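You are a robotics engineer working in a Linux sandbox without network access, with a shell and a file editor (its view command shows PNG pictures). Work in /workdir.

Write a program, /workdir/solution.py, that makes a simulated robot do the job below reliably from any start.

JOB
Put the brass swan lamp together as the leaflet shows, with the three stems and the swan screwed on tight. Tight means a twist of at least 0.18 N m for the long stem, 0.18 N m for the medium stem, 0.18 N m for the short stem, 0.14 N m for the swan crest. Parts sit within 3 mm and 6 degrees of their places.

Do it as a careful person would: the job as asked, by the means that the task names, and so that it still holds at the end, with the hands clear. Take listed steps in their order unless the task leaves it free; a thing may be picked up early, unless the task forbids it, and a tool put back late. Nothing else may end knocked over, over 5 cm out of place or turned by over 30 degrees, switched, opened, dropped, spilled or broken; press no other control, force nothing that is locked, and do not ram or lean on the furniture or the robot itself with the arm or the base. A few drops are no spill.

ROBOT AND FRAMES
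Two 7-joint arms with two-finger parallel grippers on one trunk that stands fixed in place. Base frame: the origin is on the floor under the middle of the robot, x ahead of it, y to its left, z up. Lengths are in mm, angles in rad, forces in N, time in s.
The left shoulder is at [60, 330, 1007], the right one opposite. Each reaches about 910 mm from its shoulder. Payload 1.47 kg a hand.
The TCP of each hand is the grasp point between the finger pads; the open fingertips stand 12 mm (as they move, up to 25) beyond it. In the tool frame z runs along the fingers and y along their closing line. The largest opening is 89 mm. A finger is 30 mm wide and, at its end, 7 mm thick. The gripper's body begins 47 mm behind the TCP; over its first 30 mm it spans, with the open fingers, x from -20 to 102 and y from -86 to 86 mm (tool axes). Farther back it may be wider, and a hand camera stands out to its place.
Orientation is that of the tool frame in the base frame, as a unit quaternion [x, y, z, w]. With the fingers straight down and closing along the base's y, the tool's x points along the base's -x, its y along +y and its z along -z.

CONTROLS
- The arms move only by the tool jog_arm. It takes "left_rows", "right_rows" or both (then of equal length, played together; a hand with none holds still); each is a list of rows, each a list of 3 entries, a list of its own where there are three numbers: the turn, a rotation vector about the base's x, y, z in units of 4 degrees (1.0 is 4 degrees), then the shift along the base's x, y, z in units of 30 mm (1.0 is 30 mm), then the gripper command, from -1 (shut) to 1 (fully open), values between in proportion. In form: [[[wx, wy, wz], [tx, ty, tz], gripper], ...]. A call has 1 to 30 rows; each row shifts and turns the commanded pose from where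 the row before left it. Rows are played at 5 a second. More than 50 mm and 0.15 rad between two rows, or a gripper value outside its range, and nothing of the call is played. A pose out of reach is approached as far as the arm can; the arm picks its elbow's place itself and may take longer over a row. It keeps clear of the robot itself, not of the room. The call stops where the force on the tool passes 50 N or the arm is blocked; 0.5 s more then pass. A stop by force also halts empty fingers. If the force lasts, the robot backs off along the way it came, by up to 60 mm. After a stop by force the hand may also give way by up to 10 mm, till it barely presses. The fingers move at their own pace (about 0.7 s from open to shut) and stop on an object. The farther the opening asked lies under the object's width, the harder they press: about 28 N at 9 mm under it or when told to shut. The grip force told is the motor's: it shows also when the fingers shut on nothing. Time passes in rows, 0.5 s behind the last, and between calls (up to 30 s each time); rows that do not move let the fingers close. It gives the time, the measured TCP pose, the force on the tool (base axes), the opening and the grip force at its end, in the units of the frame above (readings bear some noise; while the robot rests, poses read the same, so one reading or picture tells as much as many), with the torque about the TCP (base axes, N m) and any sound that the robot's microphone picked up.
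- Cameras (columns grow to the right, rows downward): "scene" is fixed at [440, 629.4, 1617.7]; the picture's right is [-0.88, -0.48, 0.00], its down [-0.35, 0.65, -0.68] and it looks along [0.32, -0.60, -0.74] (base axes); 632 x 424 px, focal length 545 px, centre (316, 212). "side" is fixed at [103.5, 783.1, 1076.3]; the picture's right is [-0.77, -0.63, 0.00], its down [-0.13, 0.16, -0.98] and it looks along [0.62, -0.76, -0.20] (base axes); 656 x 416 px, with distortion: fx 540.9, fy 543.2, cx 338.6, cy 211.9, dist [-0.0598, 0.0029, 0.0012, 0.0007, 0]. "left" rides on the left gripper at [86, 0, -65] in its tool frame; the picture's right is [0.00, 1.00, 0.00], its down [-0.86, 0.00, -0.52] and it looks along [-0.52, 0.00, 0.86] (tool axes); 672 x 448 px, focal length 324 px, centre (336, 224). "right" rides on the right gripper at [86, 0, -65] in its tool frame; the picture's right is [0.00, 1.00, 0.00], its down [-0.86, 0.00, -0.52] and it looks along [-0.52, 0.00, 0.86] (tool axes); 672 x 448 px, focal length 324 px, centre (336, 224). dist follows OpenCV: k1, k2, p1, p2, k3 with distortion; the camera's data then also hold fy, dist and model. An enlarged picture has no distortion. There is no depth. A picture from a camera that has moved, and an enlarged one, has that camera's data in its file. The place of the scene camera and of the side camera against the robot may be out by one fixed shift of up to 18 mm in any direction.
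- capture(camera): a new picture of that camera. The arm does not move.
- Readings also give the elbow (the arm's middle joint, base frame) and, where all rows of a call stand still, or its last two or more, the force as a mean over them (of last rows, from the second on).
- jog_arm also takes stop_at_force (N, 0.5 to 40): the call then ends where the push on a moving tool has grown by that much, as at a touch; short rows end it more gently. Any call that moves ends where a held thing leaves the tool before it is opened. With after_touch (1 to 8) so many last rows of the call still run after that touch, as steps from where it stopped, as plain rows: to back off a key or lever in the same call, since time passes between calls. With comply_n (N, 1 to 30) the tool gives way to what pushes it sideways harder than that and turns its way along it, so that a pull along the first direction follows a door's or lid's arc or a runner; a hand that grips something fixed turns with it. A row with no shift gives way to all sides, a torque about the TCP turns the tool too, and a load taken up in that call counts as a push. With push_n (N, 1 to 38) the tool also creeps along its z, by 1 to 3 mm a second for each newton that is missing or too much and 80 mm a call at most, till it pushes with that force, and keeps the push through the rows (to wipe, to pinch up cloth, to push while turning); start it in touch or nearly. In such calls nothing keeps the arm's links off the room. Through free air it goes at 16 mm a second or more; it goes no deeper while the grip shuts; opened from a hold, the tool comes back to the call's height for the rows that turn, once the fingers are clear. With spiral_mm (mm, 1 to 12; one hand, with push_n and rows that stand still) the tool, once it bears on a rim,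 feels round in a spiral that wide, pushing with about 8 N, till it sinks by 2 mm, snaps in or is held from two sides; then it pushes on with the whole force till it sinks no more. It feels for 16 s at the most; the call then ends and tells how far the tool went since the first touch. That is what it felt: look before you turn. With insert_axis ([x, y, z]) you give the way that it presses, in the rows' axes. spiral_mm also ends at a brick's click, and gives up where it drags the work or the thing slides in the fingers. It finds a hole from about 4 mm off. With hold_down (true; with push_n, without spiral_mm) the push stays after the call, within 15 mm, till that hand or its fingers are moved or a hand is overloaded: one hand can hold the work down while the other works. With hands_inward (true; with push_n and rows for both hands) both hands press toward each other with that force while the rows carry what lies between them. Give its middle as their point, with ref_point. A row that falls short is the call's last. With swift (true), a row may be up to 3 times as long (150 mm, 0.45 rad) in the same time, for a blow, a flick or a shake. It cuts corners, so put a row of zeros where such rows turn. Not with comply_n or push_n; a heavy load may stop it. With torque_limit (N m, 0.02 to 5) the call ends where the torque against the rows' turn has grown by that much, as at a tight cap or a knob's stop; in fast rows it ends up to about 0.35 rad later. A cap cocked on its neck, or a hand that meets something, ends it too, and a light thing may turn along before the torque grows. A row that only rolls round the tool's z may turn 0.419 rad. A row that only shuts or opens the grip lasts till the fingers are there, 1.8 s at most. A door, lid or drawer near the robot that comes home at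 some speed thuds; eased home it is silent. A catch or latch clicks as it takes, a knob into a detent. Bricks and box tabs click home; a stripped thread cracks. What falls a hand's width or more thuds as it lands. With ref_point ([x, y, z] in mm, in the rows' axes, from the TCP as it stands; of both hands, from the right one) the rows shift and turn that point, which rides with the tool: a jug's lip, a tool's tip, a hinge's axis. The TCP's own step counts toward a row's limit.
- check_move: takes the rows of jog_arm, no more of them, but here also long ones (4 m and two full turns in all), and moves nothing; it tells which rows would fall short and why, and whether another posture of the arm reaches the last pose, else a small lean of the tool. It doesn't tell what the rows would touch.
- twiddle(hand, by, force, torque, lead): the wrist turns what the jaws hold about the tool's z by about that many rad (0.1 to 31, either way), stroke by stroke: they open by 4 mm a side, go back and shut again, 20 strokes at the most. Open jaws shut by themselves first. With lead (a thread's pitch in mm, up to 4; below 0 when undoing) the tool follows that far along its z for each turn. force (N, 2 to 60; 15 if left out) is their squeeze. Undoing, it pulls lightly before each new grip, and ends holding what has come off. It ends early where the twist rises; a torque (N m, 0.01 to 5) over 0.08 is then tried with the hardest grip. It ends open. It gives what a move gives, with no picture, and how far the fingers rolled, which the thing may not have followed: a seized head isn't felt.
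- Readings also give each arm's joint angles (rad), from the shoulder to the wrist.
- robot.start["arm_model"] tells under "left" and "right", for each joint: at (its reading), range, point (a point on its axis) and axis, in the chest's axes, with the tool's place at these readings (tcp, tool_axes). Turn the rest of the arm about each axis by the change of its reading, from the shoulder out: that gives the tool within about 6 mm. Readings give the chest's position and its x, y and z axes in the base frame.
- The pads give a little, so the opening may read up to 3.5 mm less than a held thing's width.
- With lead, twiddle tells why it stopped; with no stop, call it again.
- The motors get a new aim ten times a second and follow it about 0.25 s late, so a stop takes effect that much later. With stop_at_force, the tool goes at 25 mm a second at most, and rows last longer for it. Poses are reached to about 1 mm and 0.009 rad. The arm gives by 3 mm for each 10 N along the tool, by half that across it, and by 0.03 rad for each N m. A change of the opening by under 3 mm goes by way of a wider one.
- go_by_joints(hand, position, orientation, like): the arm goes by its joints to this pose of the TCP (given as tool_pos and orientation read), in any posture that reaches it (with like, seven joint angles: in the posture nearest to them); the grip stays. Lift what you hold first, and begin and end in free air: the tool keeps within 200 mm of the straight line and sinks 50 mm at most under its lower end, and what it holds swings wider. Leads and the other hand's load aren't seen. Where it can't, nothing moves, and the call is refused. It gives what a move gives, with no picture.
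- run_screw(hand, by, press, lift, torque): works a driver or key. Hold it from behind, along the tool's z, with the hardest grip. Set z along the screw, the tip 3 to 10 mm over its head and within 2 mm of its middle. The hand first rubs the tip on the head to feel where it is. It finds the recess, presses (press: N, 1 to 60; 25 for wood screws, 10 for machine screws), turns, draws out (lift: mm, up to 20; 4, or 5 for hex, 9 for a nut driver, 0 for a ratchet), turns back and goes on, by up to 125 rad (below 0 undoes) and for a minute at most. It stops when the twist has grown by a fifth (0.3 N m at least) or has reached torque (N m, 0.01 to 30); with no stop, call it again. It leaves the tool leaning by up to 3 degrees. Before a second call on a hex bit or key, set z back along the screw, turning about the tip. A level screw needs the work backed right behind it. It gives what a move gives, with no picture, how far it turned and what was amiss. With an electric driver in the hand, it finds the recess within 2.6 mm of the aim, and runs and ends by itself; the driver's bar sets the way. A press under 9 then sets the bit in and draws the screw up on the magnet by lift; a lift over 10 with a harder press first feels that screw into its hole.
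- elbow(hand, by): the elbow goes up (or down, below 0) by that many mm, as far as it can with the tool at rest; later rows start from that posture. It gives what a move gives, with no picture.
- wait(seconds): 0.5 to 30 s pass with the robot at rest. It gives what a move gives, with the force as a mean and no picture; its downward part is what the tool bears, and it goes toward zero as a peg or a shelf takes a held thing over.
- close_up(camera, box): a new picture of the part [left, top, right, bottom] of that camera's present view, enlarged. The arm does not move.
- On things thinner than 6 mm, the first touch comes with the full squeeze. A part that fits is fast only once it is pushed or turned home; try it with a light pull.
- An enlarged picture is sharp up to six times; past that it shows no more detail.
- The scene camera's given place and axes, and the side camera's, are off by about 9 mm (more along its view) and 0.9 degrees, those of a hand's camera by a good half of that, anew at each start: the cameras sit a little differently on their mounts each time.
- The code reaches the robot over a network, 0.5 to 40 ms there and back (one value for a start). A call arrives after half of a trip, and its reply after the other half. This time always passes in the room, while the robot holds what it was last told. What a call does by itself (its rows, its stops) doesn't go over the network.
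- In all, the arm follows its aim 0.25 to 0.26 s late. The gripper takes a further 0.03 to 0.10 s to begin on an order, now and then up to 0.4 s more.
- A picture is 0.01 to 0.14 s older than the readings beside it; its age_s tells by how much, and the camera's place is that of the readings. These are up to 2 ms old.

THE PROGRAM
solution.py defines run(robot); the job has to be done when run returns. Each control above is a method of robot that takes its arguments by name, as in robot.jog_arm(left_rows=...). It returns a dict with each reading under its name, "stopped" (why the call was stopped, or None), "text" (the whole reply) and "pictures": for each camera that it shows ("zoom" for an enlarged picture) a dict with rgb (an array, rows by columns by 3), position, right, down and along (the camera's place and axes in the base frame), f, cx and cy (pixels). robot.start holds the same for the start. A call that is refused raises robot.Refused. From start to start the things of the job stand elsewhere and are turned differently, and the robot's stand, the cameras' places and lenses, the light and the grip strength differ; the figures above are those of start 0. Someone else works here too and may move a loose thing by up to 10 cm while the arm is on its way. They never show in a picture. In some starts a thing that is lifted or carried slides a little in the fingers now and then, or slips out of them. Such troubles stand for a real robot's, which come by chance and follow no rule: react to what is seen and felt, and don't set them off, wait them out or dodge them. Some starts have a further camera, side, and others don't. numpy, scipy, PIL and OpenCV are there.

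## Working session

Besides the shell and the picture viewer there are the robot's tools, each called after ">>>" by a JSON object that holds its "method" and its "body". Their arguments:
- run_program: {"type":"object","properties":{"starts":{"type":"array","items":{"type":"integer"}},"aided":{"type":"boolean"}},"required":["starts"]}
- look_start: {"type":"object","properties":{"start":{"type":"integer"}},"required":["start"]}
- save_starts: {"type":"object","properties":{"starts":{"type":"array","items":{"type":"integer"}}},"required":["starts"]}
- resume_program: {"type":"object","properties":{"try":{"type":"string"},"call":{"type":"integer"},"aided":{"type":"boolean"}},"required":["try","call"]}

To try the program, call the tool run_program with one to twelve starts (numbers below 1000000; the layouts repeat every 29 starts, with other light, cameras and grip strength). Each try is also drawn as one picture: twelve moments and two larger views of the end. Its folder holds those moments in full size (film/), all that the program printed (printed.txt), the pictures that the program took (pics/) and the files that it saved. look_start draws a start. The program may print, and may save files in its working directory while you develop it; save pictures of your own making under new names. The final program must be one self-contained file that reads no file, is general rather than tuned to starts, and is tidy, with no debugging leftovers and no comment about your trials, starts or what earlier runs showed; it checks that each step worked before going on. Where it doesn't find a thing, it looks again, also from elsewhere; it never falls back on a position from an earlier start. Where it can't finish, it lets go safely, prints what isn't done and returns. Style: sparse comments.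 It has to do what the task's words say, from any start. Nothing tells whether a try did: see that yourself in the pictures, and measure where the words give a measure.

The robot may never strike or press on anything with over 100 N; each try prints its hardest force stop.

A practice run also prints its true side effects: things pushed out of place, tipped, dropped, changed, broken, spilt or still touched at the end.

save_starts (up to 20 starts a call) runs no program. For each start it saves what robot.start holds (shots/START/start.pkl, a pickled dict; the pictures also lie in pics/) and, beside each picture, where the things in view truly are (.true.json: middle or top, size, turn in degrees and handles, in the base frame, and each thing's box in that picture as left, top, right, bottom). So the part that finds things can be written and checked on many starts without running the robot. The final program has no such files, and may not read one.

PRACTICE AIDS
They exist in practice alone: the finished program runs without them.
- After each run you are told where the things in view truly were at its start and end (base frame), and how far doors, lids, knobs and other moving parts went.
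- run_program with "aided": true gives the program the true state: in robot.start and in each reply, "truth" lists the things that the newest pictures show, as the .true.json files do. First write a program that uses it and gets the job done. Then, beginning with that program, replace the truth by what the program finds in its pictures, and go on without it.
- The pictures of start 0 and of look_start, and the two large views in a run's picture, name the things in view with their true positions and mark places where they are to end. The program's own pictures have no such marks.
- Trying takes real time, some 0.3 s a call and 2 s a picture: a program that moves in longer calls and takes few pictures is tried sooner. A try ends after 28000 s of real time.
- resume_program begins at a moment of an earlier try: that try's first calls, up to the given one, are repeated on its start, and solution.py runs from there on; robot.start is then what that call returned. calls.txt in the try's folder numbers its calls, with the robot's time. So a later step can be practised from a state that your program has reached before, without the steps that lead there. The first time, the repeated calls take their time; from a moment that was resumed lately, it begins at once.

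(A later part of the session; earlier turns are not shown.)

```bash
cd /workdir && cat src/e_job.py
```

```text
# ---------------------------------------------------------------- the job

# The left hand's first looks at the table: place, yaw and lean. The right hand mirrors them.
SURVEY = [((560, 380, 1050), 1.57, (0, 0)), ((570, 260, 960), 1.57, (0.4, -0.2)), ((560, 130, 1050), 1.57, (0, 0)),
          ((500, 40, 1050), 1.05, (0.15, 0.1)), ((560, -40, 1050), 1.57, (0, 0)), ((620, 200, 1050), 3.14, (0, 0)),
          ((540, 100, 960), -1.57, (0, 0.4)), ((570, 210, 1050), -1.57, (0, 0)), ((560, 380, 1050), -1.57, (0, 0)),
          ((590, 530, 1050), -2.0, (0, 0))]
# Distance and slant of the camera, in order of preference.
FROM_ABOVE = [(230, 0.42), (250, 0.7), (320, 0.42), (330, 0.75), (420, 0.6), (420, 0.95)]
FROM_ASIDE = [(240, 0.8), (290, 0.7), (300, 0.95), (360, 0.7), (420, 0.9)]
FROM_AFAR = [(360, 0.35), (400, 0.6), (450, 0.35), (460, 0.85)]

EASY_REACH, SCREW_REACH = 590.0, 630.0  # level distances from a shoulder to the lamp
# For screwing: the fingertips' height on the part, its width there and the opening that clears it.
SCREWING = {LONG: (54, 30, 46), MEDIUM: (36, 28, 44), SHORT: (2.5, 26, 42), SWAN: (17, 15, 72)}
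STROKE_START, STROKE_END = 5.6, 1.4
SNUG, TIGHT, FIRM = 0.12, 0.24, 0.33  # N m: the thread's end is felt, the joint is surely tight, the twist aimed at
SEEN = 0.4  # the share of an outline that shows a thing to be there
TRIES = 7


def note(*a):
    pass


class Job:
    def __init__(self, robot):
        self.link = Link(robot)
        self.arms = [Arm(self.link, name) for name in HANDS]
        self.scene = Scene()
        self.done = []

    def run(self):
        try:
            self.attempt(self.survey)
            self.attempt(self.place_foot)
            for name in ORDER[1:]:
                self.attempt(self.add, name)
                self.done.append(name)
            print("The lamp is assembled and tight.")
        except Trouble as trouble:
            print(f"Stopped: {trouble}. Not done: {', '.join(n for n in ORDER[1:] if n not in self.done)}.")
        for arm in sorted(self.arms, key=lambda arm: arm.load is None):
            for step in [self.set_aside] * bool(arm.load) + [self.back_off, self.park]:
                with contextlib.suppress(Trouble):
                    step(arm)

    def attempt(self, step, *arguments):
        for left in reversed(range(TRIES)):
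            try:
                return step(*arguments)
            except Trouble as trouble:
                if not left:
                    raise
                print(f"Trying again: {trouble}.")
                note("TROUBLE", str(trouble))
                for arm in self.arms:
                    with contextlib.suppress(Trouble):
                        self.back_off(arm)

    # ------------------------------------------------------------ getting about

    def park(self, arm):
        rest = arm.upright(arm.shoulder + [490, 215 * arm.side, 90], np.pi)
        if norm(arm.pose.pos - rest.pos) > 20:
            arm.follow(self.scene.route(arm, rest) if self.scene.board else arm.path([rest]))
        if arm.reading("joint angles")[1] < 0:
            with contextlib.suppress(Trouble):
                arm.untwist()

    def make_way(self, arm):
        self.park(self.arms[arm is self.arms[0]])
        if arm.twisted:
            self.park(arm)

    def go(self, arm, goal):
        self.make_way(arm)
        arm.follow(self.scene.route(arm, goal))

    def distances(self, place):
        return [norm((place - arm.shoulder)[:2]) for arm in self.arms]

    def nearest(self, place):
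        return self.arms[int(np.argmin(self.distances(place)))]

    def back_off(self, arm):
        """Opens the fingers and draws them clear of a part that stands by itself between them."""
        if arm.exit is not None and not arm.load:
            exit_way, arm.exit = arm.exit, None
            arm.fingers(arm.clear_opening)
            arm.move(arm.pose.shifted(exit_way), 10)

    # ------------------------------------------------------------ looking

    def survey(self):
        """Calibrates both hand cameras and finds the board and the parts."""
        views, scene = [], self.scene
        for arm in self.arms:
            self.make_way(arm)
            self.park(arm)
            arm.asked = 4.0
            for place, yaw, lean in SURVEY:
                mirror = np.array([1, arm.side, 1])
                arm.move(Pose(place * mirror, tool_axes(yaw * arm.side, lean * mirror[:2])), 40)
                views.append(arm.look())
            arm.asked = WIDE_OPEN
        mounts = {arm.name: arm.mount for arm in self.arms}
        for rough, reaches in ((True, (14, 10, 7, 5, 3, 2)), (False, (5, 3, 2, 1.5, 1.5))):
            scene.parts = detect(views, ORDER, rough)
            upright = {name: pose for name, pose in scene.parts.items() if pose.tilt < 0.1}
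            if len(upright) < 3:
                raise Trouble("too few parts are in sight")
            level = np.median([pose.pos[2] for pose in upright.values()])
            standing = {name: levelled(pose, level) for name, pose in upright.items()
                        if abs(pose.pos[2] - level) < (25 if rough else 5)}
            agreement = calibrate(views, mounts, standing, reaches)
            note("calibrate", rough, list(standing), agreement, [(m.pos, np.degrees(rotvec(m.rot))) for m in mounts.values()])
        if agreement < 0.6:
            raise Trouble("the pictures do not agree with each other")
        for arm in self.arms:
            arm.mount = mounts[arm.name]
        scene.parts.update(standing)
        scene.map_board(views, next(iter(standing.values())).pos[2])
        note("board", scene.board.pos, scene.half, scene.pegs)
        for name in ORDER:
            if name not in scene.parts:
                self.search(name, scene.board.pos, views)
            note("seen", name, scene.parts[name])

    def look_at(self, arm, target, stances, but=(), points=None):
        """Pictures of the target from two sides."""
        views = []
        for side in (1, -1) if arm.roll_now() < np.pi else (-1, 1):
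            for pose in self.scene.viewpoints(arm, target, side, stances, but)[:4]:
                self.make_way(arm)
                try:
                    route = self.scene.route(arm, pose)
                except Trouble:
                    continue
                arm.follow(route)
                if not arm.load and arm.asked < WIDE_OPEN:
                    arm.fingers(WIDE_OPEN)
                views.append(arm.look(points))
                break
        return views

    def only(self, views, *names):
        """The views with all other parts blanked out."""
        held = [arm for arm in self.arms if arm.load and arm.load not in names]
        solids = self.scene.solids(self.scene.others([*names, *(arm.load for arm in held)]))
        solids += [solid for arm in held for solid in SHAPES[arm.load].solids(arm.pose @ arm.hold)]
        return [view.without(solids) for view in views]

    def search(self, name, near, views=()):
        """Looks for a part where unexplained brass shows, then ever farther from a place."""
        scene, visited, views = self.scene, [], list(views)
        level = scene.board.pos[2] + 15
        grid = sorted(scene.felt_spots(0, scene.half[0] * 0.99), key=lambda spot: norm(spot - near))
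        while True:
            found = detect(self.only(views[-6:], name), [name] + [n for n in ORDER if n not in scene.parts and n != name])
            scene.parts.update(found)
            if name in found:
                return
            blobs = [blob for view in self.only(views, name) for blob in find_blobs(view) if blob.ray[2] < -0.3]
            hints = [blob.view.pose.pos + blob.ray * (level - blob.view.pose.pos[2]) / blob.ray[2] for blob in blobs]
            hints = sorted((hint for hint in hints if scene.inset(hint) > -150), key=lambda hint: norm(hint - near))
            fresh = [spot for spot in hints + [near] + grid if all(norm((spot - old)[:2]) > 45 for old in visited)]
            if not fresh:
                raise Trouble(f"the {name} is nowhere in sight")
            visited.append(np.r_[fresh[0][:2], level])
            note("search", name, visited[-1], len(hints))
            views += self.look_at(self.nearest(fresh[0]), visited[-1], FROM_AFAR, [name])

    def locate(self, name):
        """Measures a loose part where it was last seen, or finds it anew."""
        scene, shape = self.scene, SHAPES[name]
        for _ in range(3):
            guess = scene.parts[name]
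            middle = guess.apply(shape.middle)
            views = self.look_at(self.nearest(middle), middle, FROM_ABOVE, [name], ball(middle, shape.radius + 45))
            pose, support = fit(self.only(views, name), shape, guess, (8, 5, 3, 2, 1.2, 1))
            note("locate", name, pose, support, len(views))
            if support > 0.55:
                if pose.tilt < 0.05 and abs(pose.pos[2] - scene.board.pos[2]) < 6:
                    pose = fit(self.only(views, name), shape, levelled(pose, scene.board.pos[2]), (2, 1.2, 1),
                               (5, 5, 0.1, 0.001, 0.001, 0.2))[0]
                scene.parts[name] = pose
                note("located", name, pose)
                return
            self.search(name, middle, views)
        raise Trouble(f"the {name} cannot be made out")

    def fit_lamp(self, views, reaches, unsure=None):
        """Fits what has been built to the views. Returns how far it lies from its known place, and the support."""
        scene = self.scene
        foot, names = Pose(scene.parts[FOOT].pos), [name for name in scene.built if name not in (SWAN, unsure)]
        lamp = Shape([solid - foot.pos for solid in scene.solids(names)])
        pose, support = fit(self.only(views, *names), lamp, foot, reaches, (20, 20, 0.02, 1e-4, 1e-4, 0.1))
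        if BOWL in names and support > SEEN:
            scene.parts[BOWL].rot = levelled(pose, 0).rot @ scene.parts[BOWL].rot
        return (pose.pos - foot.pos) * [1, 1, 0], support

    def inspect_lamp(self, arm, unsure=None):
        """Measures where the lamp stands, leaving out a part that may have come off. Returns the pictures."""
        scene = self.scene
        for _ in range(3):
            top, foot = scene.built[-1], scene.parts[FOOT].pos
            target = scene.parts[top].pos if top != FOOT else foot + UP * 30
            views = self.look_at(arm, target, FROM_ASIDE, scene.built, scene.cloud(scene.built))
            shift, support = self.fit_lamp(views, (8, 5, 3, 2, 1.2, 1), unsure)
            note("lamp", FOOT, Pose(foot + shift), support, arm.name, len(views), shift)
            if support < SEEN:
                shift = self.find_lamp()
            for name in scene.built:
                scene.parts[name] = scene.parts[name].shifted(shift)
            if support >= SEEN:
                return views
        raise Trouble("the lamp cannot be made out")

    def find_lamp(self):
        """How far the lamp has been moved, as seen from well above."""
        scene = self.scene
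        foot = scene.parts[FOOT].pos
        views = self.only(self.look_at(self.nearest(foot), foot, [(470, 0.5), (520, 0.7)], scene.built), *scene.built)
        shifts = np.array(list(itertools.product(range(-130, 131, 4), range(-130, 131, 4), [0])), float)
        scores = np.zeros(len(shifts))
        for view, (radius, sign) in itertools.product(views, ((63, 1), (77, -1))):
            pixels = view.project(foot + shifts[:, None] + ring(radius, 5))
            scores += sign * sample((view.brass - 0.5) * view.open, pixels).sum(1)
        return shifts[np.argmax(scores)]

    def look_at_load(self, arm):
        """Measures how the part sits between the fingers. Returns whether they still hold it well."""
        shape, known = SHAPES[arm.load], arm.pose @ arm.hold
        views = self.only([arm.look(known.apply(shape.cloud * [1.3, 1.3, 1]))], arm.load)
        # The camera sees the swan end-on, which tells little about its distance.
        firm = (0.03 if arm.load == SWAN else 6, 2, 6, 0.03, 0.05, 0.2)
        pose, support = fit(views, shape, known, (8, 5, 3, 2, 1.2, 0.8, 0.6), firm, arm.pose.rot)
        if support < 0.6:
            views = self.only([arm.look(ball(known.apply(shape.middle) - UP * 15, max(shape.radius, 30) + 20))], arm.load)
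            fits = [fit(views, shape, known.shifted(-UP * slide), (8, 5, 3, 2, 1.2, 0.8), (6, 2, 6, 0.1, 0.2, 0.2),
                        arm.pose.rot) for slide in (0, 8, 16, 24, 32)]
            pose, support = max(fits + [(pose, support)], key=lambda entry: entry[1])
        hold = arm.pose.inverse() @ pose
        note("inhand", arm.load, pose, support, hold.pos - arm.hold.pos, np.degrees(rotvec(hold.rot @ arm.hold.rot.T)), arm.opening)
        if support > SEEN:
            arm.hold = hold.shifted([0, -hold.apply(UP * np.mean(shape.band))[1], 0])
        return support > SEEN and abs(arm.opening - shape.width) < 4.5

    def confirm(self, arm, name):
        """Makes sure that the part before the hand is still where it was measured."""
        if name in self.scene.built:
            return self.confirm_lamp(arm)
        shape, known = SHAPES[name], self.scene.parts[name]
        views = self.only([arm.look(known.apply(shape.cloud * [1.3, 1.3, 1]))], name)
        pose, support = fit(views, shape, known, (4, 2.5, 1.5, 1), (5, 5, 0.05, 0.002, 0.002, 0.1))
        note("confirm", name, pose, support, pose.pos - known.pos)
        if support < SEEN or norm(pose.pos - known.pos) > 5:
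            raise Trouble(f"the {name} is no longer where it was")
        known.pos = pose.pos

    def confirm_lamp(self, arm):
        shift, support = self.fit_lamp([arm.look()], (6, 4, 2.5, 1.5))
        note("lampcheck", shift, support)
        if support < SEEN or norm(shift) > 3:
            self.back_off(arm)
            self.inspect_lamp(arm)
            raise Trouble("the lamp was no longer where it had been")

    # ------------------------------------------------------------ handling

    def reach_round(self, name, arm, grasp, opening, out):
        self.go(arm, out)
        arm.fingers(opening)
        arm.settle(out, 1.0)
        self.confirm(arm, name)
        arm.exit, arm.clear_opening = out.pos - grasp.pos, opening
        if arm.feel(grasp.pos, 4) and norm(arm.pose.pos - grasp.pos) > 3:
            raise Trouble(f"the fingers met something on their way to the {name}")

    def take(self, name, arm, grasp, opening, out):
        self.reach_round(name, arm, grasp, opening, out)
        self.confirm(arm, name)
        arm.grip(name, SHAPES[name].width)
        note("gripped", arm.opening, arm.reading("wrist_force"), arm.pose.pos - grasp.pos)

    def lift(self, name, arm):
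        arm.load, arm.hold = name, arm.pose.inverse() @ self.scene.parts[name]
        with self.carrying(arm):
            arm.move(arm.pose.shifted(UP * 25), 8)

    @contextlib.contextmanager
    def carrying(self, arm):
        """Keeps track of where a part comes down if it is lost on the way."""
        name = arm.load
        try:
            yield
        except Trouble:
            if not arm.load and arm.asked == 0:
                self.scene.parts[name] = levelled(arm.pose @ arm.hold, self.scene.board.pos[2])
            raise

    def choose_grasp(self, name, part, placings):
        """The best grasp from which the arm can go on to one of the placings."""
        for arm, grasp, opening, out in itertools.islice(self.scene.grasps(self.arms, name, part), 60):
            for pose, above, _ in itertools.islice(placings(arm, name, grasp.inverse() @ part, opening), 2):
                self.make_way(arm)
                if arm.can_follow(arm.path([out, grasp, grasp.shifted(UP * 25), above, pose])):
                    note("grasp", name, arm.name, yaw_and_lean(grasp.rot), arm.roll(grasp), (grasp.inverse() @ part).pos, opening, "place", yaw_and_lean(pose.rot), arm.roll(pose))
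                    return arm, grasp, opening, out
                note("cannot follow", name, arm.name, yaw_and_lean(grasp.rot), arm.roll(grasp), arm.roll(pose))
        return None

    def stagings(self, arm, name, hold, opening, keep_free=()):
        """Placings on free felt from where the part can go on to the lamp."""
        scene, shape = self.scene, SHAPES[name]
        taken = np.vstack([scene.footprints(name), *keep_free])
        spots = [(max(self.distances(spot)) - 3 * min(np.linalg.norm(taken - spot, axis=1).min() - shape.radius, 70), spot)
                 for spot in scene.felt_spots(40, 25) if np.linalg.norm(taken - spot, axis=1).min() > shape.radius + 15]
        spots = [spot for _, spot in sorted(spots, key=lambda entry: entry[0])]
        for spot in spots[:40:4]:
            targets = [Pose(spot + UP * 4, rotation(UP * TURN * k / 12)) for k in range(12)]
            yield from itertools.islice(scene.placings(arm, name, hold, targets, 35, opening), 1)
        lying = scene.parts[name].rot
        for spot in spots[:40:4] if scene.parts[name].tilt > 0.8 else ():
            rot = rotation(UP * (bearing(self.nearest(spot).shoulder - spot) - bearing(lying[:, 2]))) @ lying
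            origin = spot - rot @ shape.middle * [1, 1, 0] - UP * (shape.cloud @ rot[2]).min()
            yield from scene.placings(arm, name, hold, [Pose(origin, rot)], 25, opening)

    def set_aside(self, arm, keep_free=()):
        """Sets the held part down on free felt."""
        name = arm.load
        with self.carrying(arm):
            placing = next(self.stagings(arm, name, arm.hold, arm.clear_opening, keep_free), None)
            if placing is None:
                raise Trouble(f"there is no room to set the {name} down")
            pose, above, out = placing
            self.go(arm, above)
            arm.feel(pose.pos - UP * 14, 3, 1.5)
        self.release(arm, arm.pose @ arm.hold, out.pos - pose.pos)

    def release(self, arm, pose, exit_way):
        self.scene.parts[arm.load] = pose
        arm.load, arm.exit = None, exit_way
        self.back_off(arm)

    def move_aside(self, name, keep_free=()):
        plan = self.choose_grasp(name, self.scene.parts[name], lambda *held: self.stagings(*held, keep_free))
        if plan is None:
            raise Trouble(f"no hand can take the {name}")
        self.take(name, *plan)
        self.lift(name, plan[0])
        self.look_at_load(plan[0])
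        self.set_aside(plan[0], keep_free)

    # ------------------------------------------------------------ the steps

    def best_site(self, *ignored):
        """The cost and place of the best site that the foot can be slid to in a straight line."""
        foot, taken = self.scene.parts[FOOT].pos, self.scene.footprints(FOOT, *ignored)
        passage = min(SHAPES[FOOT].radius + 8, np.linalg.norm(taken - foot, axis=1).min() - 1)

        def cost(site):
            near, far = sorted(self.distances(site))
            crowd = max(0, 105 - np.linalg.norm(taken - site, axis=1).min())
            edge = max(0, 25 - self.scene.inset(site))
            slide = 15 + 0.1 * norm(site - foot) if site is not foot else 0
            return (1000 * (near > SCREW_REACH) + max(0, near - EASY_REACH) + 0.5 * max(0, far - SCREW_REACH)
                    + 0.5 * crowd + 5 * edge + slide)

        sites = sorted([foot, *self.scene.felt_spots(55, 10)], key=cost)
        site = next(site for site in sites if line_gap(taken, foot, site) > passage)
        return cost(site), site

    def place_foot(self):
        """Slides the foot, which is too heavy to lift, to where both hands can work on it."""
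        scene = self.scene
        for _ in range(5):
            self.locate(FOOT)
            cost, site = self.best_site()
            foot = scene.parts[FOOT].pos
            note("site", foot, site, cost, self.distances(site))
            if norm(site - foot) > 1:
                self.slide_foot(site)
            elif cost < 1000:
                return
            else:
                site = self.best_site(*ORDER)[1]
                blocker = min(ORDER[1:], key=lambda name: line_gap(scene.cloud([name]), foot, site))
                self.locate(blocker)
                self.move_aside(blocker, [ring(r, 0) + place for place in np.linspace(foot, site, 4) for r in (30, 75)])
        raise Trouble("the foot is out of reach")

    def slide_foot(self, site):
        scene = self.scene
        foot = scene.parts[FOOT]
        shift = (site - foot.pos) * [1, 1, 0]

        def ends(arm, name, hold, opening):
            halfway = foot.shifted(shift / 2) @ hold.inverse()
            free = scene.clearance(arm, halfway, opening, scene.obstacles(FOOT)) > 10
            return scene.placings(arm, name, hold, [foot.shifted(shift)] if free else [], 0, opening)

        plan = self.choose_grasp(FOOT, foot, ends)
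        if plan is None:
            raise Trouble("no hand can slide the foot")
        arm = plan[0]
        self.take(FOOT, *plan)
        start = arm.pose.pos
        blocked = arm.feel(start + shift, 35)
        note("slid", arm.pose.pos - start, shift, arm.reading("wrist_force"), arm.opening, self.link.state["stopped"])
        scene.parts[FOOT] = foot.shifted((arm.pose.pos - start) * [1, 1, 0])
        arm.move(arm.pose.shifted(-2 * unit(shift)))
        self.back_off(arm)
        if blocked:
            raise Trouble("the foot would not slide")

    def add(self, name):
        if name not in self.scene.built:
            self.put_on(next((arm for arm in self.arms if arm.load), None) or self.fetch(name), name)
        self.check_seated(name)
        if SHAPES[name].screwed:
            self.screw(name)

    def fetch(self, name):
        for _ in range(3):
            self.locate(name)
            plan = self.choose_grasp(name, self.scene.parts[name], self.scene.seatings)
            if plan:
                self.take(name, *plan)
                self.lift(name, plan[0])
                return plan[0]
            self.move_aside(name)
        raise Trouble(f"no hand can bring the {name} to the lamp")

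    def hover(self, arm, name):
        """Brings the held part over the stud. Returns the tool's pose for it seated, and the way out."""
        def seating():
            for pose, above, out in itertools.islice(self.scene.seatings(arm, name, arm.hold, arm.clear_opening), 6):
                if arm.can_follow(arm.path([above, pose])):
                    return pose, above, out
            return None

        self.make_way(arm)
        placing = self.look_at_load(arm) and seating()
        if not placing:
            self.set_aside(arm)
            raise Trouble(f"the {name} sat badly in the fingers")
        pose, above, out = placing
        target, lift = pose @ arm.hold, above.pos - pose.pos
        self.go(arm, above)
        self.look_at_load(arm)
        self.confirm_lamp(arm)
        arm.settle((target @ arm.hold.inverse()).shifted(lift - UP * (HOVER - 5)), 0.4)
        return target @ arm.hold.inverse(), out.pos - pose.pos

    def put_on(self, arm, name):
        with self.carrying(arm):
            seated, exit_way = self.hover(arm, name)
            start, stud = arm.pose, (self.scene.stud_top(name) - (seated @ arm.hold).pos)[2]
            arm.feel(seated.pos - UP * 4, 3, 1.2)
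            note("touch", name, arm.pose @ arm.hold, arm.pose.pos - seated.pos, arm.reading("wrist_force"))
            if SHAPES[name].screwed or arm.pose.pos[2] > seated.pos[2] + stud - 5:
                r = arm.jog([arm.pose] * 3, push_n=5, spiral_mm=4, insert_axis=[0, 0, -1])
                note("spiral", r and r[30:90], arm.pose.pos - seated.pos, arm.reading("wrist_force"))
            if arm.pose.pos[2] > seated.pos[2] + 1.5:
                arm.feel(np.r_[arm.pose.pos[:2], seated.pos[2] - 2], 7, 1.2)
                note("press", arm.pose.pos - seated.pos, arm.reading("wrist_force"))
            miss = arm.pose.pos - seated.pos
            if miss[2] > (2.4 if SHAPES[name].screwed else 3.5) or miss[2] < -4 or norm(miss[:2]) > 6:
                arm.move(Pose([*arm.pose.pos[:2], start.pos[2] + HOVER - 5], arm.pose.rot), 6)
                self.inspect_lamp(arm)
                raise Trouble(f"the {name} did not go onto the stud")
        self.scene.built.append(name)
        self.release(arm, Pose((seated @ arm.hold).pos, levelled(arm.pose @ arm.hold, 0).rot), exit_way)

    def check_seated(self, name):
        """Looks whether the part stands on the lamp. Returns its height above its seat."""
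        scene, shape = self.scene, SHAPES[name]
        views = self.inspect_lamp(self.nearest(scene.seat(name)), name)
        pose, support = fit(self.only(views, name), shape, scene.parts[name], (6, 4, 2.5, 1.5, 1), (1, 1, 6, 0.02, 0.02, 0.3))
        miss = pose.pos - scene.parts[name].pos
        note("seated", name, pose, support, miss)
        if support < SEEN or norm(miss) > 5:
            scene.built.pop()
            raise Trouble(f"the {name} does not sit on the lamp")
        scene.parts[name].rot = levelled(pose, 0).rot
        return (pose.pos - scene.seat(name))[2]

    def screw(self, name):
        scene, (tips, width, opening) = self.scene, SCREWING[name]
        part = scene.parts[name]
        arm = self.nearest(part.pos)
        roll = STROKE_START
        if name == SWAN:
            roll = STROKE_END + 0.2 + (bearing(part.rot[:, 0]) - bearing(part.pos - arm.shoulder) - STROKE_END - 0.2) % np.pi
        grasp = arm.upright(part.pos + UP * (tips + finger_reach(width)), roll)
        out = scene.way_out(arm, grasp, opening, name, part, scene.obstacles(name))
        if out is None:
            raise Trouble(f"no hand can turn the {name}")
        self.reach_round(name, arm, grasp, opening, out)
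        arm.settle(grasp, 0.4)
        twists = [0.0]
        for _ in range(16):
            arm.grip(name, width)
            first = arm.roll_now()
            if self.stroke(arm, name):
                twists.append(arm.tighten(FIRM))
                note("tightened", name, twists)
            part.rot = rotation(UP * (arm.roll_now() - first)) @ part.rot
            if max(twists) > TIGHT or sum(twist > SNUG for twist in twists) == 3:
                break
            arm.fingers(opening)
            back = STROKE_START - arm.roll_now()
            back = back // np.pi * np.pi if name == SWAN else back
            arm.spin(np.linspace(0, back, int(abs(back) / 0.38) + 2)[1:])
        self.back_off(arm)
        height = self.check_seated(name)
        if height > 2.5:
            scene.parts[name] = levelled(scene.parts[name], scene.seat(name)[2] + min(height, THREAD_DEPTH))
            raise Trouble(f"the {name} did not run down its thread")
        # The fingers slip on a round stem sooner than on the swan, whose twist passes through every joint below.
        if max(twists) < (TIGHT if name == SWAN else SNUG):
            raise Trouble(f"the {name} did not come tight")

    def stroke(self, arm, name):
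        """Turns the gripped part down its thread, slowly near the end. Returns whether it has come snug."""
        part, seat, first = self.scene.parts[name], self.scene.seat(name), arm.roll_now()
        height, angles = part.pos[2] - seat[2], [0.03]
        while angles[-1] < first - STROKE_END:
            step = 0.3 if height - angles[-1] * PITCH / TURN > 0.25 else 0.08
            angles.append(min(angles[-1] + step, first - STROKE_END))
        angles = np.array(angles)
        stopped = arm.spin(-angles, np.minimum(angles * PITCH / TURN, height), torque_limit=SNUG)
        height = max(height - (first - arm.roll_now()) * PITCH / TURN, 0)
        part.pos = seat + UP * height
        note("stroke", first, arm.roll_now(), height, arm.pose.pos - part.pos, arm.reading("wrist_force"), arm.reading("moment"), arm.opening, bool(stopped))
        return height < 2 and (bool(stopped) or arm.reading("moment")[2] > SNUG)


def run(robot):
    Job(robot).run()
```

```bash
cd /workdir && cat src/a_models.py src/c_arm.py
```

```text
"""Assembles the brass swan lamp.

The hand cameras are calibrated on the parts themselves. Parts are found by
fitting their outlines, set on the stud below by sight and feel, and screwed
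down to a measured twist. Lengths are in mm, angles in rad.
"""
import contextlib
import copy
import itertools

import cv2
import numpy as np
from scipy.spatial.transform import Rotation

UP = np.array([0.0, 0.0, 1.0])
TURN = 2 * np.pi
HANDS = ["left", "right"]

FOOT, DISH, LONG, COLLAR = "lamp foot", "drip dish", "long stem", "lotus collar"
MEDIUM, BOWL, SHORT, SWAN = "medium stem", "oil bowl", "short stem", "swan crest"
ORDER = [FOOT, DISH, LONG, COLLAR, MEDIUM, BOWL, SHORT, SWAN]

STUD_RADIUS, HOLE_RADIUS = 3.6, 4.35
PITCH, THREAD_DEPTH = 1.25, 5.0


class Trouble(Exception):
    """A step did not work; the scene has to be looked at again."""


# ---------------------------------------------------------------- geometry

def norm(v):
    return float(np.linalg.norm(v))


def unit(v):
    return np.asarray(v, float) / max(norm(v), 1e-9)


def wrap(angle, period=TURN):
    return (angle + period / 2) % period - period / 2


def rotation(vector):
    return Rotation.from_rotvec(vector).as_matrix()


def rotvec(matrix):
    return Rotation.from_matrix(matrix).as_rotvec()


def heading(angle):
    return np.array([np.cos(angle), np.sin(angle), 0.0])


def bearing(v):
    return float(np.arctan2(v[1], v[0]))


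def swing(a, b):
    """Rotation vector of the shortest turn from unit vector a to b."""
    axis = np.cross(a, b)
    return unit(axis) * np.arctan2(norm(axis), a @ b)


class Pose:
    def __init__(self, pos, rot=None):
        self.pos = np.array(pos, float)
        self.rot = np.eye(3) if rot is None else rot

    def __matmul__(self, other):
        return Pose(self.apply(other.pos), self.rot @ other.rot)

    def apply(self, points):
        return np.asarray(points, float) @ self.rot.T + self.pos

    def inverse(self):
        return Pose(-self.pos @ self.rot, self.rot.T)

    def shifted(self, by):
        return Pose(self.pos + by, self.rot)

    @property
    def tilt(self):
        return norm(swing(UP, self.rot[:, 2]))


def levelled(pose, height):
    """The pose stood upright at this height."""
    return Pose([*pose.pos[:2], height], rotation(swing(pose.rot[:, 2], UP)) @ pose.rot)


# ---------------------------------------------------------------- the parts

def ring(radius, z, count=48):
    a = np.arange(count) * TURN / count
    radius *= 1 + (np.pi / count) ** 2 / 3
    return np.c_[radius * np.cos(a), radius * np.sin(a), np.full(count, float(z))]


def turned(*profiles, count=48):
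    """One convex piece for each convex list of (radius, height)."""
    return [np.vstack([ring(r, z, count) for r, z in profile]) for profile in profiles]


def stud(low, high):
    return turned([(STUD_RADIUS, low), (STUD_RADIUS, high - 1.8), (2.7, high)], count=24)


def ball(centre, radius):
    return np.vstack([ring(np.sin(a), np.cos(a), 14) for a in np.linspace(0.1, np.pi - 0.1, 8)]) * radius + centre


def around(piece, times):
    return [piece @ rotation(UP * TURN * k / times).T for k in range(times)]


def swan_pieces():
    neck = [(10.5, 27), (15, 34), (11, 44), (12.3, 48.7), (15, 50.3), (19, 49.7)]
    body = [(-17.5, -3), (-15, 2.3), (-3.8, 8.7), (3, 10), (9.5, 8.5), (15.3, 3), (13.7, -3.3), (8, -7.5),
            (-3, -10), (-13, -8.2)]
    tail = [[(-26.3, 38), (-20, 27), (-12, 23.8), (-3.8, 31.5), (-6, 40), (-17, 43.4)],
            [(-22.7, 49.3), (-21.6, 35), (-10, 44.2)], [(-12.3, 53.3), (-20, 43), (-9, 41)],
            [(-3.7, 46.6), (-16, 45.1), (-7.5, 35.7)]]
    joints = [ball([x, 0, z], 3.25) for x, z in neck] + [ball([25.6, 0, 46.1], 0.4)]
    slices = np.linspace(-1.4, 1.4, 9)
    return (turned([(13.4, 0), (13.4, 12), (7, 16)])
            + [np.array([(x * np.cos(a), 7.5 * np.sin(a), 23 + z * np.cos(a)) for x, z in body for a in slices])]
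            + [np.vstack(pair) for pair in zip(joints, joints[1:])]
            + [np.array([(x, y, z) for x, z in feather for y in (-1.6, 1.6)]) for feather in tail])


class Shape:
    """A part in its own frame: the origin is the middle of its underside."""

    def __init__(self, pieces, rise=0, width=0, band=None, hole=False, screwed=False):
        self.pieces = pieces
        self.rise = rise          # height of the face that carries the next part
        self.width = width        # diameter of the band that the fingers hold
        self.band = band          # that band's lower and upper height
        self.hole = ring(HOLE_RADIUS, rise, 40) if hole else None
        self.screwed = screwed
        inner = np.vstack([p + (p.mean(0) - p) * [k, k, m] for k in (0, .25, .5, .75) for m in (k, 1) for p in pieces])
        self.cloud = inner[np.unique(np.round(inner / 5), axis=0, return_index=True)[1]]
        self.height = inner[:, 2].max()
        self.radius = np.hypot(inner[:, 0], inner[:, 1]).max()
        self.middle = UP * self.cloud[:, 2].mean()

    def solids(self, pose):
        return [pose.apply(piece) for piece in self.pieces]


SHAPES = {
    FOOT: Shape(turned([(69, 0), (70.3, 5), (62, 11)], [(62, 11), (30, 22)], count=96)
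                + turned([(30, 22), (18, 30)], [(18, 30), (20, 33), (19, 35)]) + stud(35, 62), 35, 7.2, (37, 60)),
    DISH: Shape(turned([(45, 2.2), (53, 6), (58.4, 10), (58.4, 10.6)], count=96)
                + turned([(13, 0), (13, 17), (12, 18)]), 18, 26, (2.5, 18), hole=True),
    LONG: Shape(turned([(17, 0), (17, 12), (11, 15)], [(11, 15), (10, 21)],
                       [(10, 21), (15.7, 29), (17.3, 35.5), (14.8, 44), (9.5, 52)], [(9.5, 52), (9, 60)],
                       [(9, 60), (15, 64), (15, 75)]) + stud(75, 96), 75, 30, (64, 75), screwed=True),
    COLLAR: Shape(turned([(8, 0), (23.5, 2), (23.5, 10), (8, 12)], count=24)
                  + around(turned([(11.2, 2), (11.2, 10)], count=24)[0] + [15.25, 0, 0], 12),
                  12, 48, (0, 10), hole=True),
    MEDIUM: Shape(turned([(14, 0), (14, 12), (9, 15)], [(9, 15), (8, 24)], [(8, 24), (12.5, 29), (8, 34)],
                         [(8, 34), (8, 42)], [(8, 42), (14, 46), (14, 55)]) + stud(55, 86),
                  55, 28, (46, 55), screwed=True),
    BOWL: Shape(turned([(24, 0), (34.7, 4), (44.5, 16.3)], count=60) + turned([(13, 4), (13, 21), (12, 22)])
                + around(np.array([(0, -56, 16.5), (13.2, -43, 16.3), (-13.2, -43, 16.3), (0, -35, 5)]), 5),
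                22, 26, (5.5, 22), hole=True),
    SHORT: Shape(turned([(13, 0), (13, 12), (8, 15)], [(8, 15), (7, 22)], [(7, 22), (11, 26), (11, 34)])
                 + stud(34, 43), 34, 22, (26, 34), screwed=True),
    SWAN: Shape(swan_pieces(), 54, 27, (0, 12), screwed=True),
}


def finger_reach(opening):
    """How far the fingertips stand beyond the TCP."""
    return float(np.interp(opening, [0, 20, 35, 50, 70, 89], [24.6, 25.1, 24.5, 22.9, 18.5, 12.1]))


def hand_boxes(opening):
    """The hand as boxes (low corner, high corner) in the tool frame; the first six are the fingers."""
    half, tip = opening / 2, finger_reach(opening)
    boxes = []
    for wide, thick, back, front in ((15, 7.5, tip - 13, tip), (15, 15, tip - 40, tip - 11), (19, 42, -60, tip - 34)):
        boxes += [[(-wide, half, back), (wide, half + thick, front)],
                  [(-wide, -half - thick, back), (wide, -half, front)]]
    boxes += [[(-20, -62, -80), (20, 62, -47)], [(-40, -55, -150), (40, 55, -77)],
              [(66, -18, -88), (103, 18, -47)], [(30, -8, -118), (80, 8, -66)],
              [(-68, -25, -170), (0, 25, -115)], [(-46, -46, -300), (46, 46, -150)]]
    return np.array(boxes, float)


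def box_corners(boxes):
    pick = np.array(list(itertools.product((0, 1), repeat=3)))
    return boxes[:, pick, np.arange(3)]


# ---------------------------------------------------------------- the arms

WIDE_OPEN = 89.0
WRIST_BACK, WRIST_ASIDE, UPPER_ARM, FOREARM, ARM_REACH = 247.0, 76.0, 298.0, 351.0, 637.0
POINT_DOWN = np.diag([-1.0, 1.0, -1.0])


def tool_axes(yaw, lean=(0.0, 0.0)):
    """Fingers down, the camera looking toward yaw, then leant along a level vector."""
    return rotation([lean[1], -lean[0], 0]) @ rotation(UP * yaw) @ POINT_DOWN


def yaw_and_lean(rot):
    turn = swing(-UP, rot[:, 2])
    return bearing(-(rotation(-turn) @ rot)[:, 0]), np.array([-turn[1], turn[0]])


class Link:
    """The robot with its latest readings."""

    def __init__(self, robot):
        self.robot = robot
        self.state = robot.start

    def call(self, control, **arguments):
        try:
            reply = getattr(self.robot, control)(**arguments)
        except self.robot.Refused as refusal:
            raise Trouble(f"{control} was refused: {refusal}")
        if "left_tool_pos" in reply:
            self.state = reply
        return reply


class Arm:
    def __init__(self, link, name):
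        self.link, self.name = link, name
        self.side = 1 if name == "left" else -1
        start = link.robot.start
        self.shoulder = np.add(start["chest position"], start["arm_model"][name]["point"][0])
        self.lens = start["pictures"][name]
        self.camera = self.pose.inverse() @ camera_pose(self.lens)
        self.mount = Pose(np.zeros(3))
        self.asked = WIDE_OPEN
        self.load = None          # the held part's name
        self.hold = None          # its pose in the tool frame
        self.exit = None          # the shift that draws the open fingers clear of the part between them
        self.clear_opening = WIDE_OPEN

    def reading(self, key):
        return self.link.state[f"{self.name}_{key}"]

    @property
    def pose(self):
        return Pose(self.reading("tool_pos"), Rotation.from_quat(self.reading("orientation")).as_matrix())

    @property
    def opening(self):
        return self.reading("opening")

    @property
    def twisted(self):
        """Whether the shoulder has swung round backward, where its first joint soon ends."""
        swung, raised = self.reading("joint angles")[:2]
        return raised < 0 and abs(swung) > 1.5

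    def outward(self, pose):
        return bearing(pose.apply(-UP * WRIST_BACK) - self.shoulder)

    def roll(self, pose):
        """The last joint's angle from the gap in its range, 0 to a full turn."""
        return (yaw_and_lean(pose.rot)[0] - self.outward(pose)) % TURN

    def roll_now(self):
        joint = np.pi + self.side * self.reading("joint angles")[6]
        return joint + wrap(self.roll(self.pose) - joint)

    def upright(self, pos, roll):
        return Pose(pos, tool_axes(bearing(pos - self.shoulder) + roll))

    def wrist(self, pose):
        aside = rotation(swing(-UP, pose.rot[:, 2])) @ heading(self.outward(pose))
        return pose.apply(-UP * WRIST_BACK) - WRIST_ASIDE * aside

    def elbow(self, wrist):
        span = wrist - self.shoulder
        along = np.clip((UPPER_ARM ** 2 - FOREARM ** 2 + span @ span) / (2 * norm(span)), -UPPER_ARM, UPPER_ARM)
        span = unit(span)
        return self.shoulder + along * span + np.sqrt(UPPER_ARM ** 2 - along ** 2) * unit(UP - span * span[2])

    def spans(self, pose):
        span = self.wrist(pose) - self.shoulder
        return norm(span) < ARM_REACH and norm(span[:2]) > 130

    def reaches(self, pose):
        return self.spans(pose) and abs(self.roll(pose) - np.pi) < np.pi - 0.45

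    def drawn_in(self, pose):
        """The pose, shifted toward the shoulder as far as its reach demands."""
        for _ in range(30):
            if not self.spans(pose):
                pose = pose.shifted(-8 * heading(self.outward(pose)))
        return pose

    def line(self, start, goal, roll, step):
        """Poses from start to goal that keep the last joint within its range."""
        (yaw, lean), (_, end_lean) = yaw_and_lean(start.rot), yaw_and_lean(goal.rot)
        spin = self.roll(goal) - roll + wrap(self.outward(goal) - self.outward(start))
        shift = goal.pos - start.pos
        count = int(max(norm(shift) / step, np.hypot(spin, norm(end_lean - lean)) / 0.12)) + 1
        return [Pose(start.pos + shift * t, tool_axes(yaw + spin * t, lean + (end_lean - lean) * t))
                for t in np.arange(1, count + 1) / count]

    def path(self, stops, step=30):
        poses = self.line(self.pose, stops[0], self.roll_now(), step)
        for start, goal in zip(stops, stops[1:]):
            poses += self.line(start, goal, self.roll(start), step)
        return poses

    def rows(self, poses):
        chain = [self.pose] + list(poses)
        return [[(np.degrees(rotvec(b.rot @ a.rot.T)) / 4).tolist(), ((b.pos - a.pos) / 30).tolist(),
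                 2 * self.asked / WIDE_OPEN - 1] for a, b in zip(chain, chain[1:])]

    def can_follow(self, poses):
        rows = self.rows(poses[::-(len(poses) // 30 + 1)][::-1])
        try:
            return "would fall short" not in self.link.call("check_move", **{f"{self.name}_rows": rows})["text"]
        except Trouble as e:
            note("check refused", str(e))
            return False

    def jog(self, poses, **options):
        """Plays the poses and returns why the arm stopped, if it did."""
        rows = self.rows(poses)
        for first in range(0, len(rows), 30):
            reply = self.link.call("jog_arm", **{f"{self.name}_rows": rows[first:first + 30]}, **options)
            self.check_load()
            if reply["stopped"]:
                return reply["stopped"]
        return None

    def follow(self, poses):
        stopped = self.jog(poses)
        if stopped:
            raise Trouble(stopped)
        miss = self.pose.inverse() @ poses[-1]
        if norm(miss.pos) > 12 or norm(rotvec(miss.rot)) > 0.06:
            raise Trouble(f"the {self.name} arm fell short")

    def move(self, goal, step=30):
        self.follow(self.path([goal], step))

    def untwist(self):
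        note("untwist", self.name, self.reading("joint angles"))
        self.link.call("go_by_joints", hand=self.name, position=self.reading("tool_pos"),
                       orientation=self.reading("orientation"), like=[0, 0.4, 0, 1.5, 0, 1.4, 0])
        note("untwisted", self.reading("joint angles"))
        self.check_load()

    def settle(self, goal, tolerance=0.5):
        for _ in range(6):
            miss = goal.pos - self.pose.pos
            if norm(miss[:2]) < tolerance and abs(miss[2]) < 1 and norm(rotvec(goal.rot @ self.pose.rot.T)) < 0.012:
                return
            self.move(goal.shifted(-0.3 * np.clip(miss, -2, 2)))

    def feel(self, goal, force, step=4.0):
        """Goes straight to the position, or till something pushes back. Returns whether something did."""
        count = int(norm(goal - self.pose.pos) / step) + 1
        places = np.linspace(self.pose.pos, goal, count + 1)[1:]
        return bool(self.jog([Pose(place, self.pose.rot) for place in places], stop_at_force=force))

    def fingers(self, opening):
        self.asked = float(min(opening, WIDE_OPEN))
        self.jog([self.pose])

    def grip(self, name, width):
        self.fingers(0)
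        if abs(self.opening - width) > 4.5 or self.reading("finger_force") < 8:
            raise Trouble(f"the fingers missed the {name}")

    def spin(self, angles, drops=None, **options):
        """Rolls the tool about the vertical through the angles, sinking by the drops."""
        start, drops = self.pose, np.zeros(len(angles)) if drops is None else drops
        return self.jog([Pose(start.pos - UP * drop, rotation(UP * angle) @ start.rot)
                         for angle, drop in zip(angles, drops)], **options)

    def tighten(self, wanted):
        """Turns clockwise by small steps. Returns the highest twist that two steps running have met."""
        borne, last = 0.0, self.reading("moment")[2]
        end = max(self.roll_now() - 1.2, 0.45)
        while borne < wanted and self.roll_now() > end:
            self.spin([-0.02, -0.04, -0.06])
            twist = self.reading("moment")[2]
            note("twist", twist, self.roll_now(), self.reading("wrist_force"), self.opening)
            borne, last = max(borne, min(last, twist)), twist
        return borne

    def check_load(self):
        if self.load and (self.opening < 3 or "left the tool" in (self.link.state["stopped"] or "")):
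            name, self.load = self.load, None
            raise Trouble(f"the {name} slipped out of the fingers")

    def view_from(self, pose):
        """What the camera would frame with the tool at this pose."""
        return Camera(pose @ self.camera @ self.mount, self.lens)

    def look(self, points=None):
        """A picture from this hand, enlarged on the points if there are any."""
        self.link.call("wait", seconds=0.5)
        self.check_load()
        size = np.array(self.lens["rgb"].shape[1::-1])
        low, high = np.zeros(2), size
        if points is not None:
            pixels = self.view_from(self.pose).project(points)
            margin = 10 + 0.1 * np.ptp(pixels, axis=0).max()
            low, high = np.clip(pixels.min(0) - margin, 0, size - 40), np.clip(pixels.max(0) + margin, 40, size)
        if ((high - low) / size).max() > 0.85:
            picture = self.link.call("capture", camera=self.name)["pictures"][self.name]
        else:
            box = [int(v) for v in (*low, *high)]
            picture = self.link.call("close_up", camera=self.name, box=box)["pictures"]["zoom"]
        return View(picture, self.name, self.mount, self.pose.apply(box_corners(hand_boxes(self.opening)[:6])))
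```

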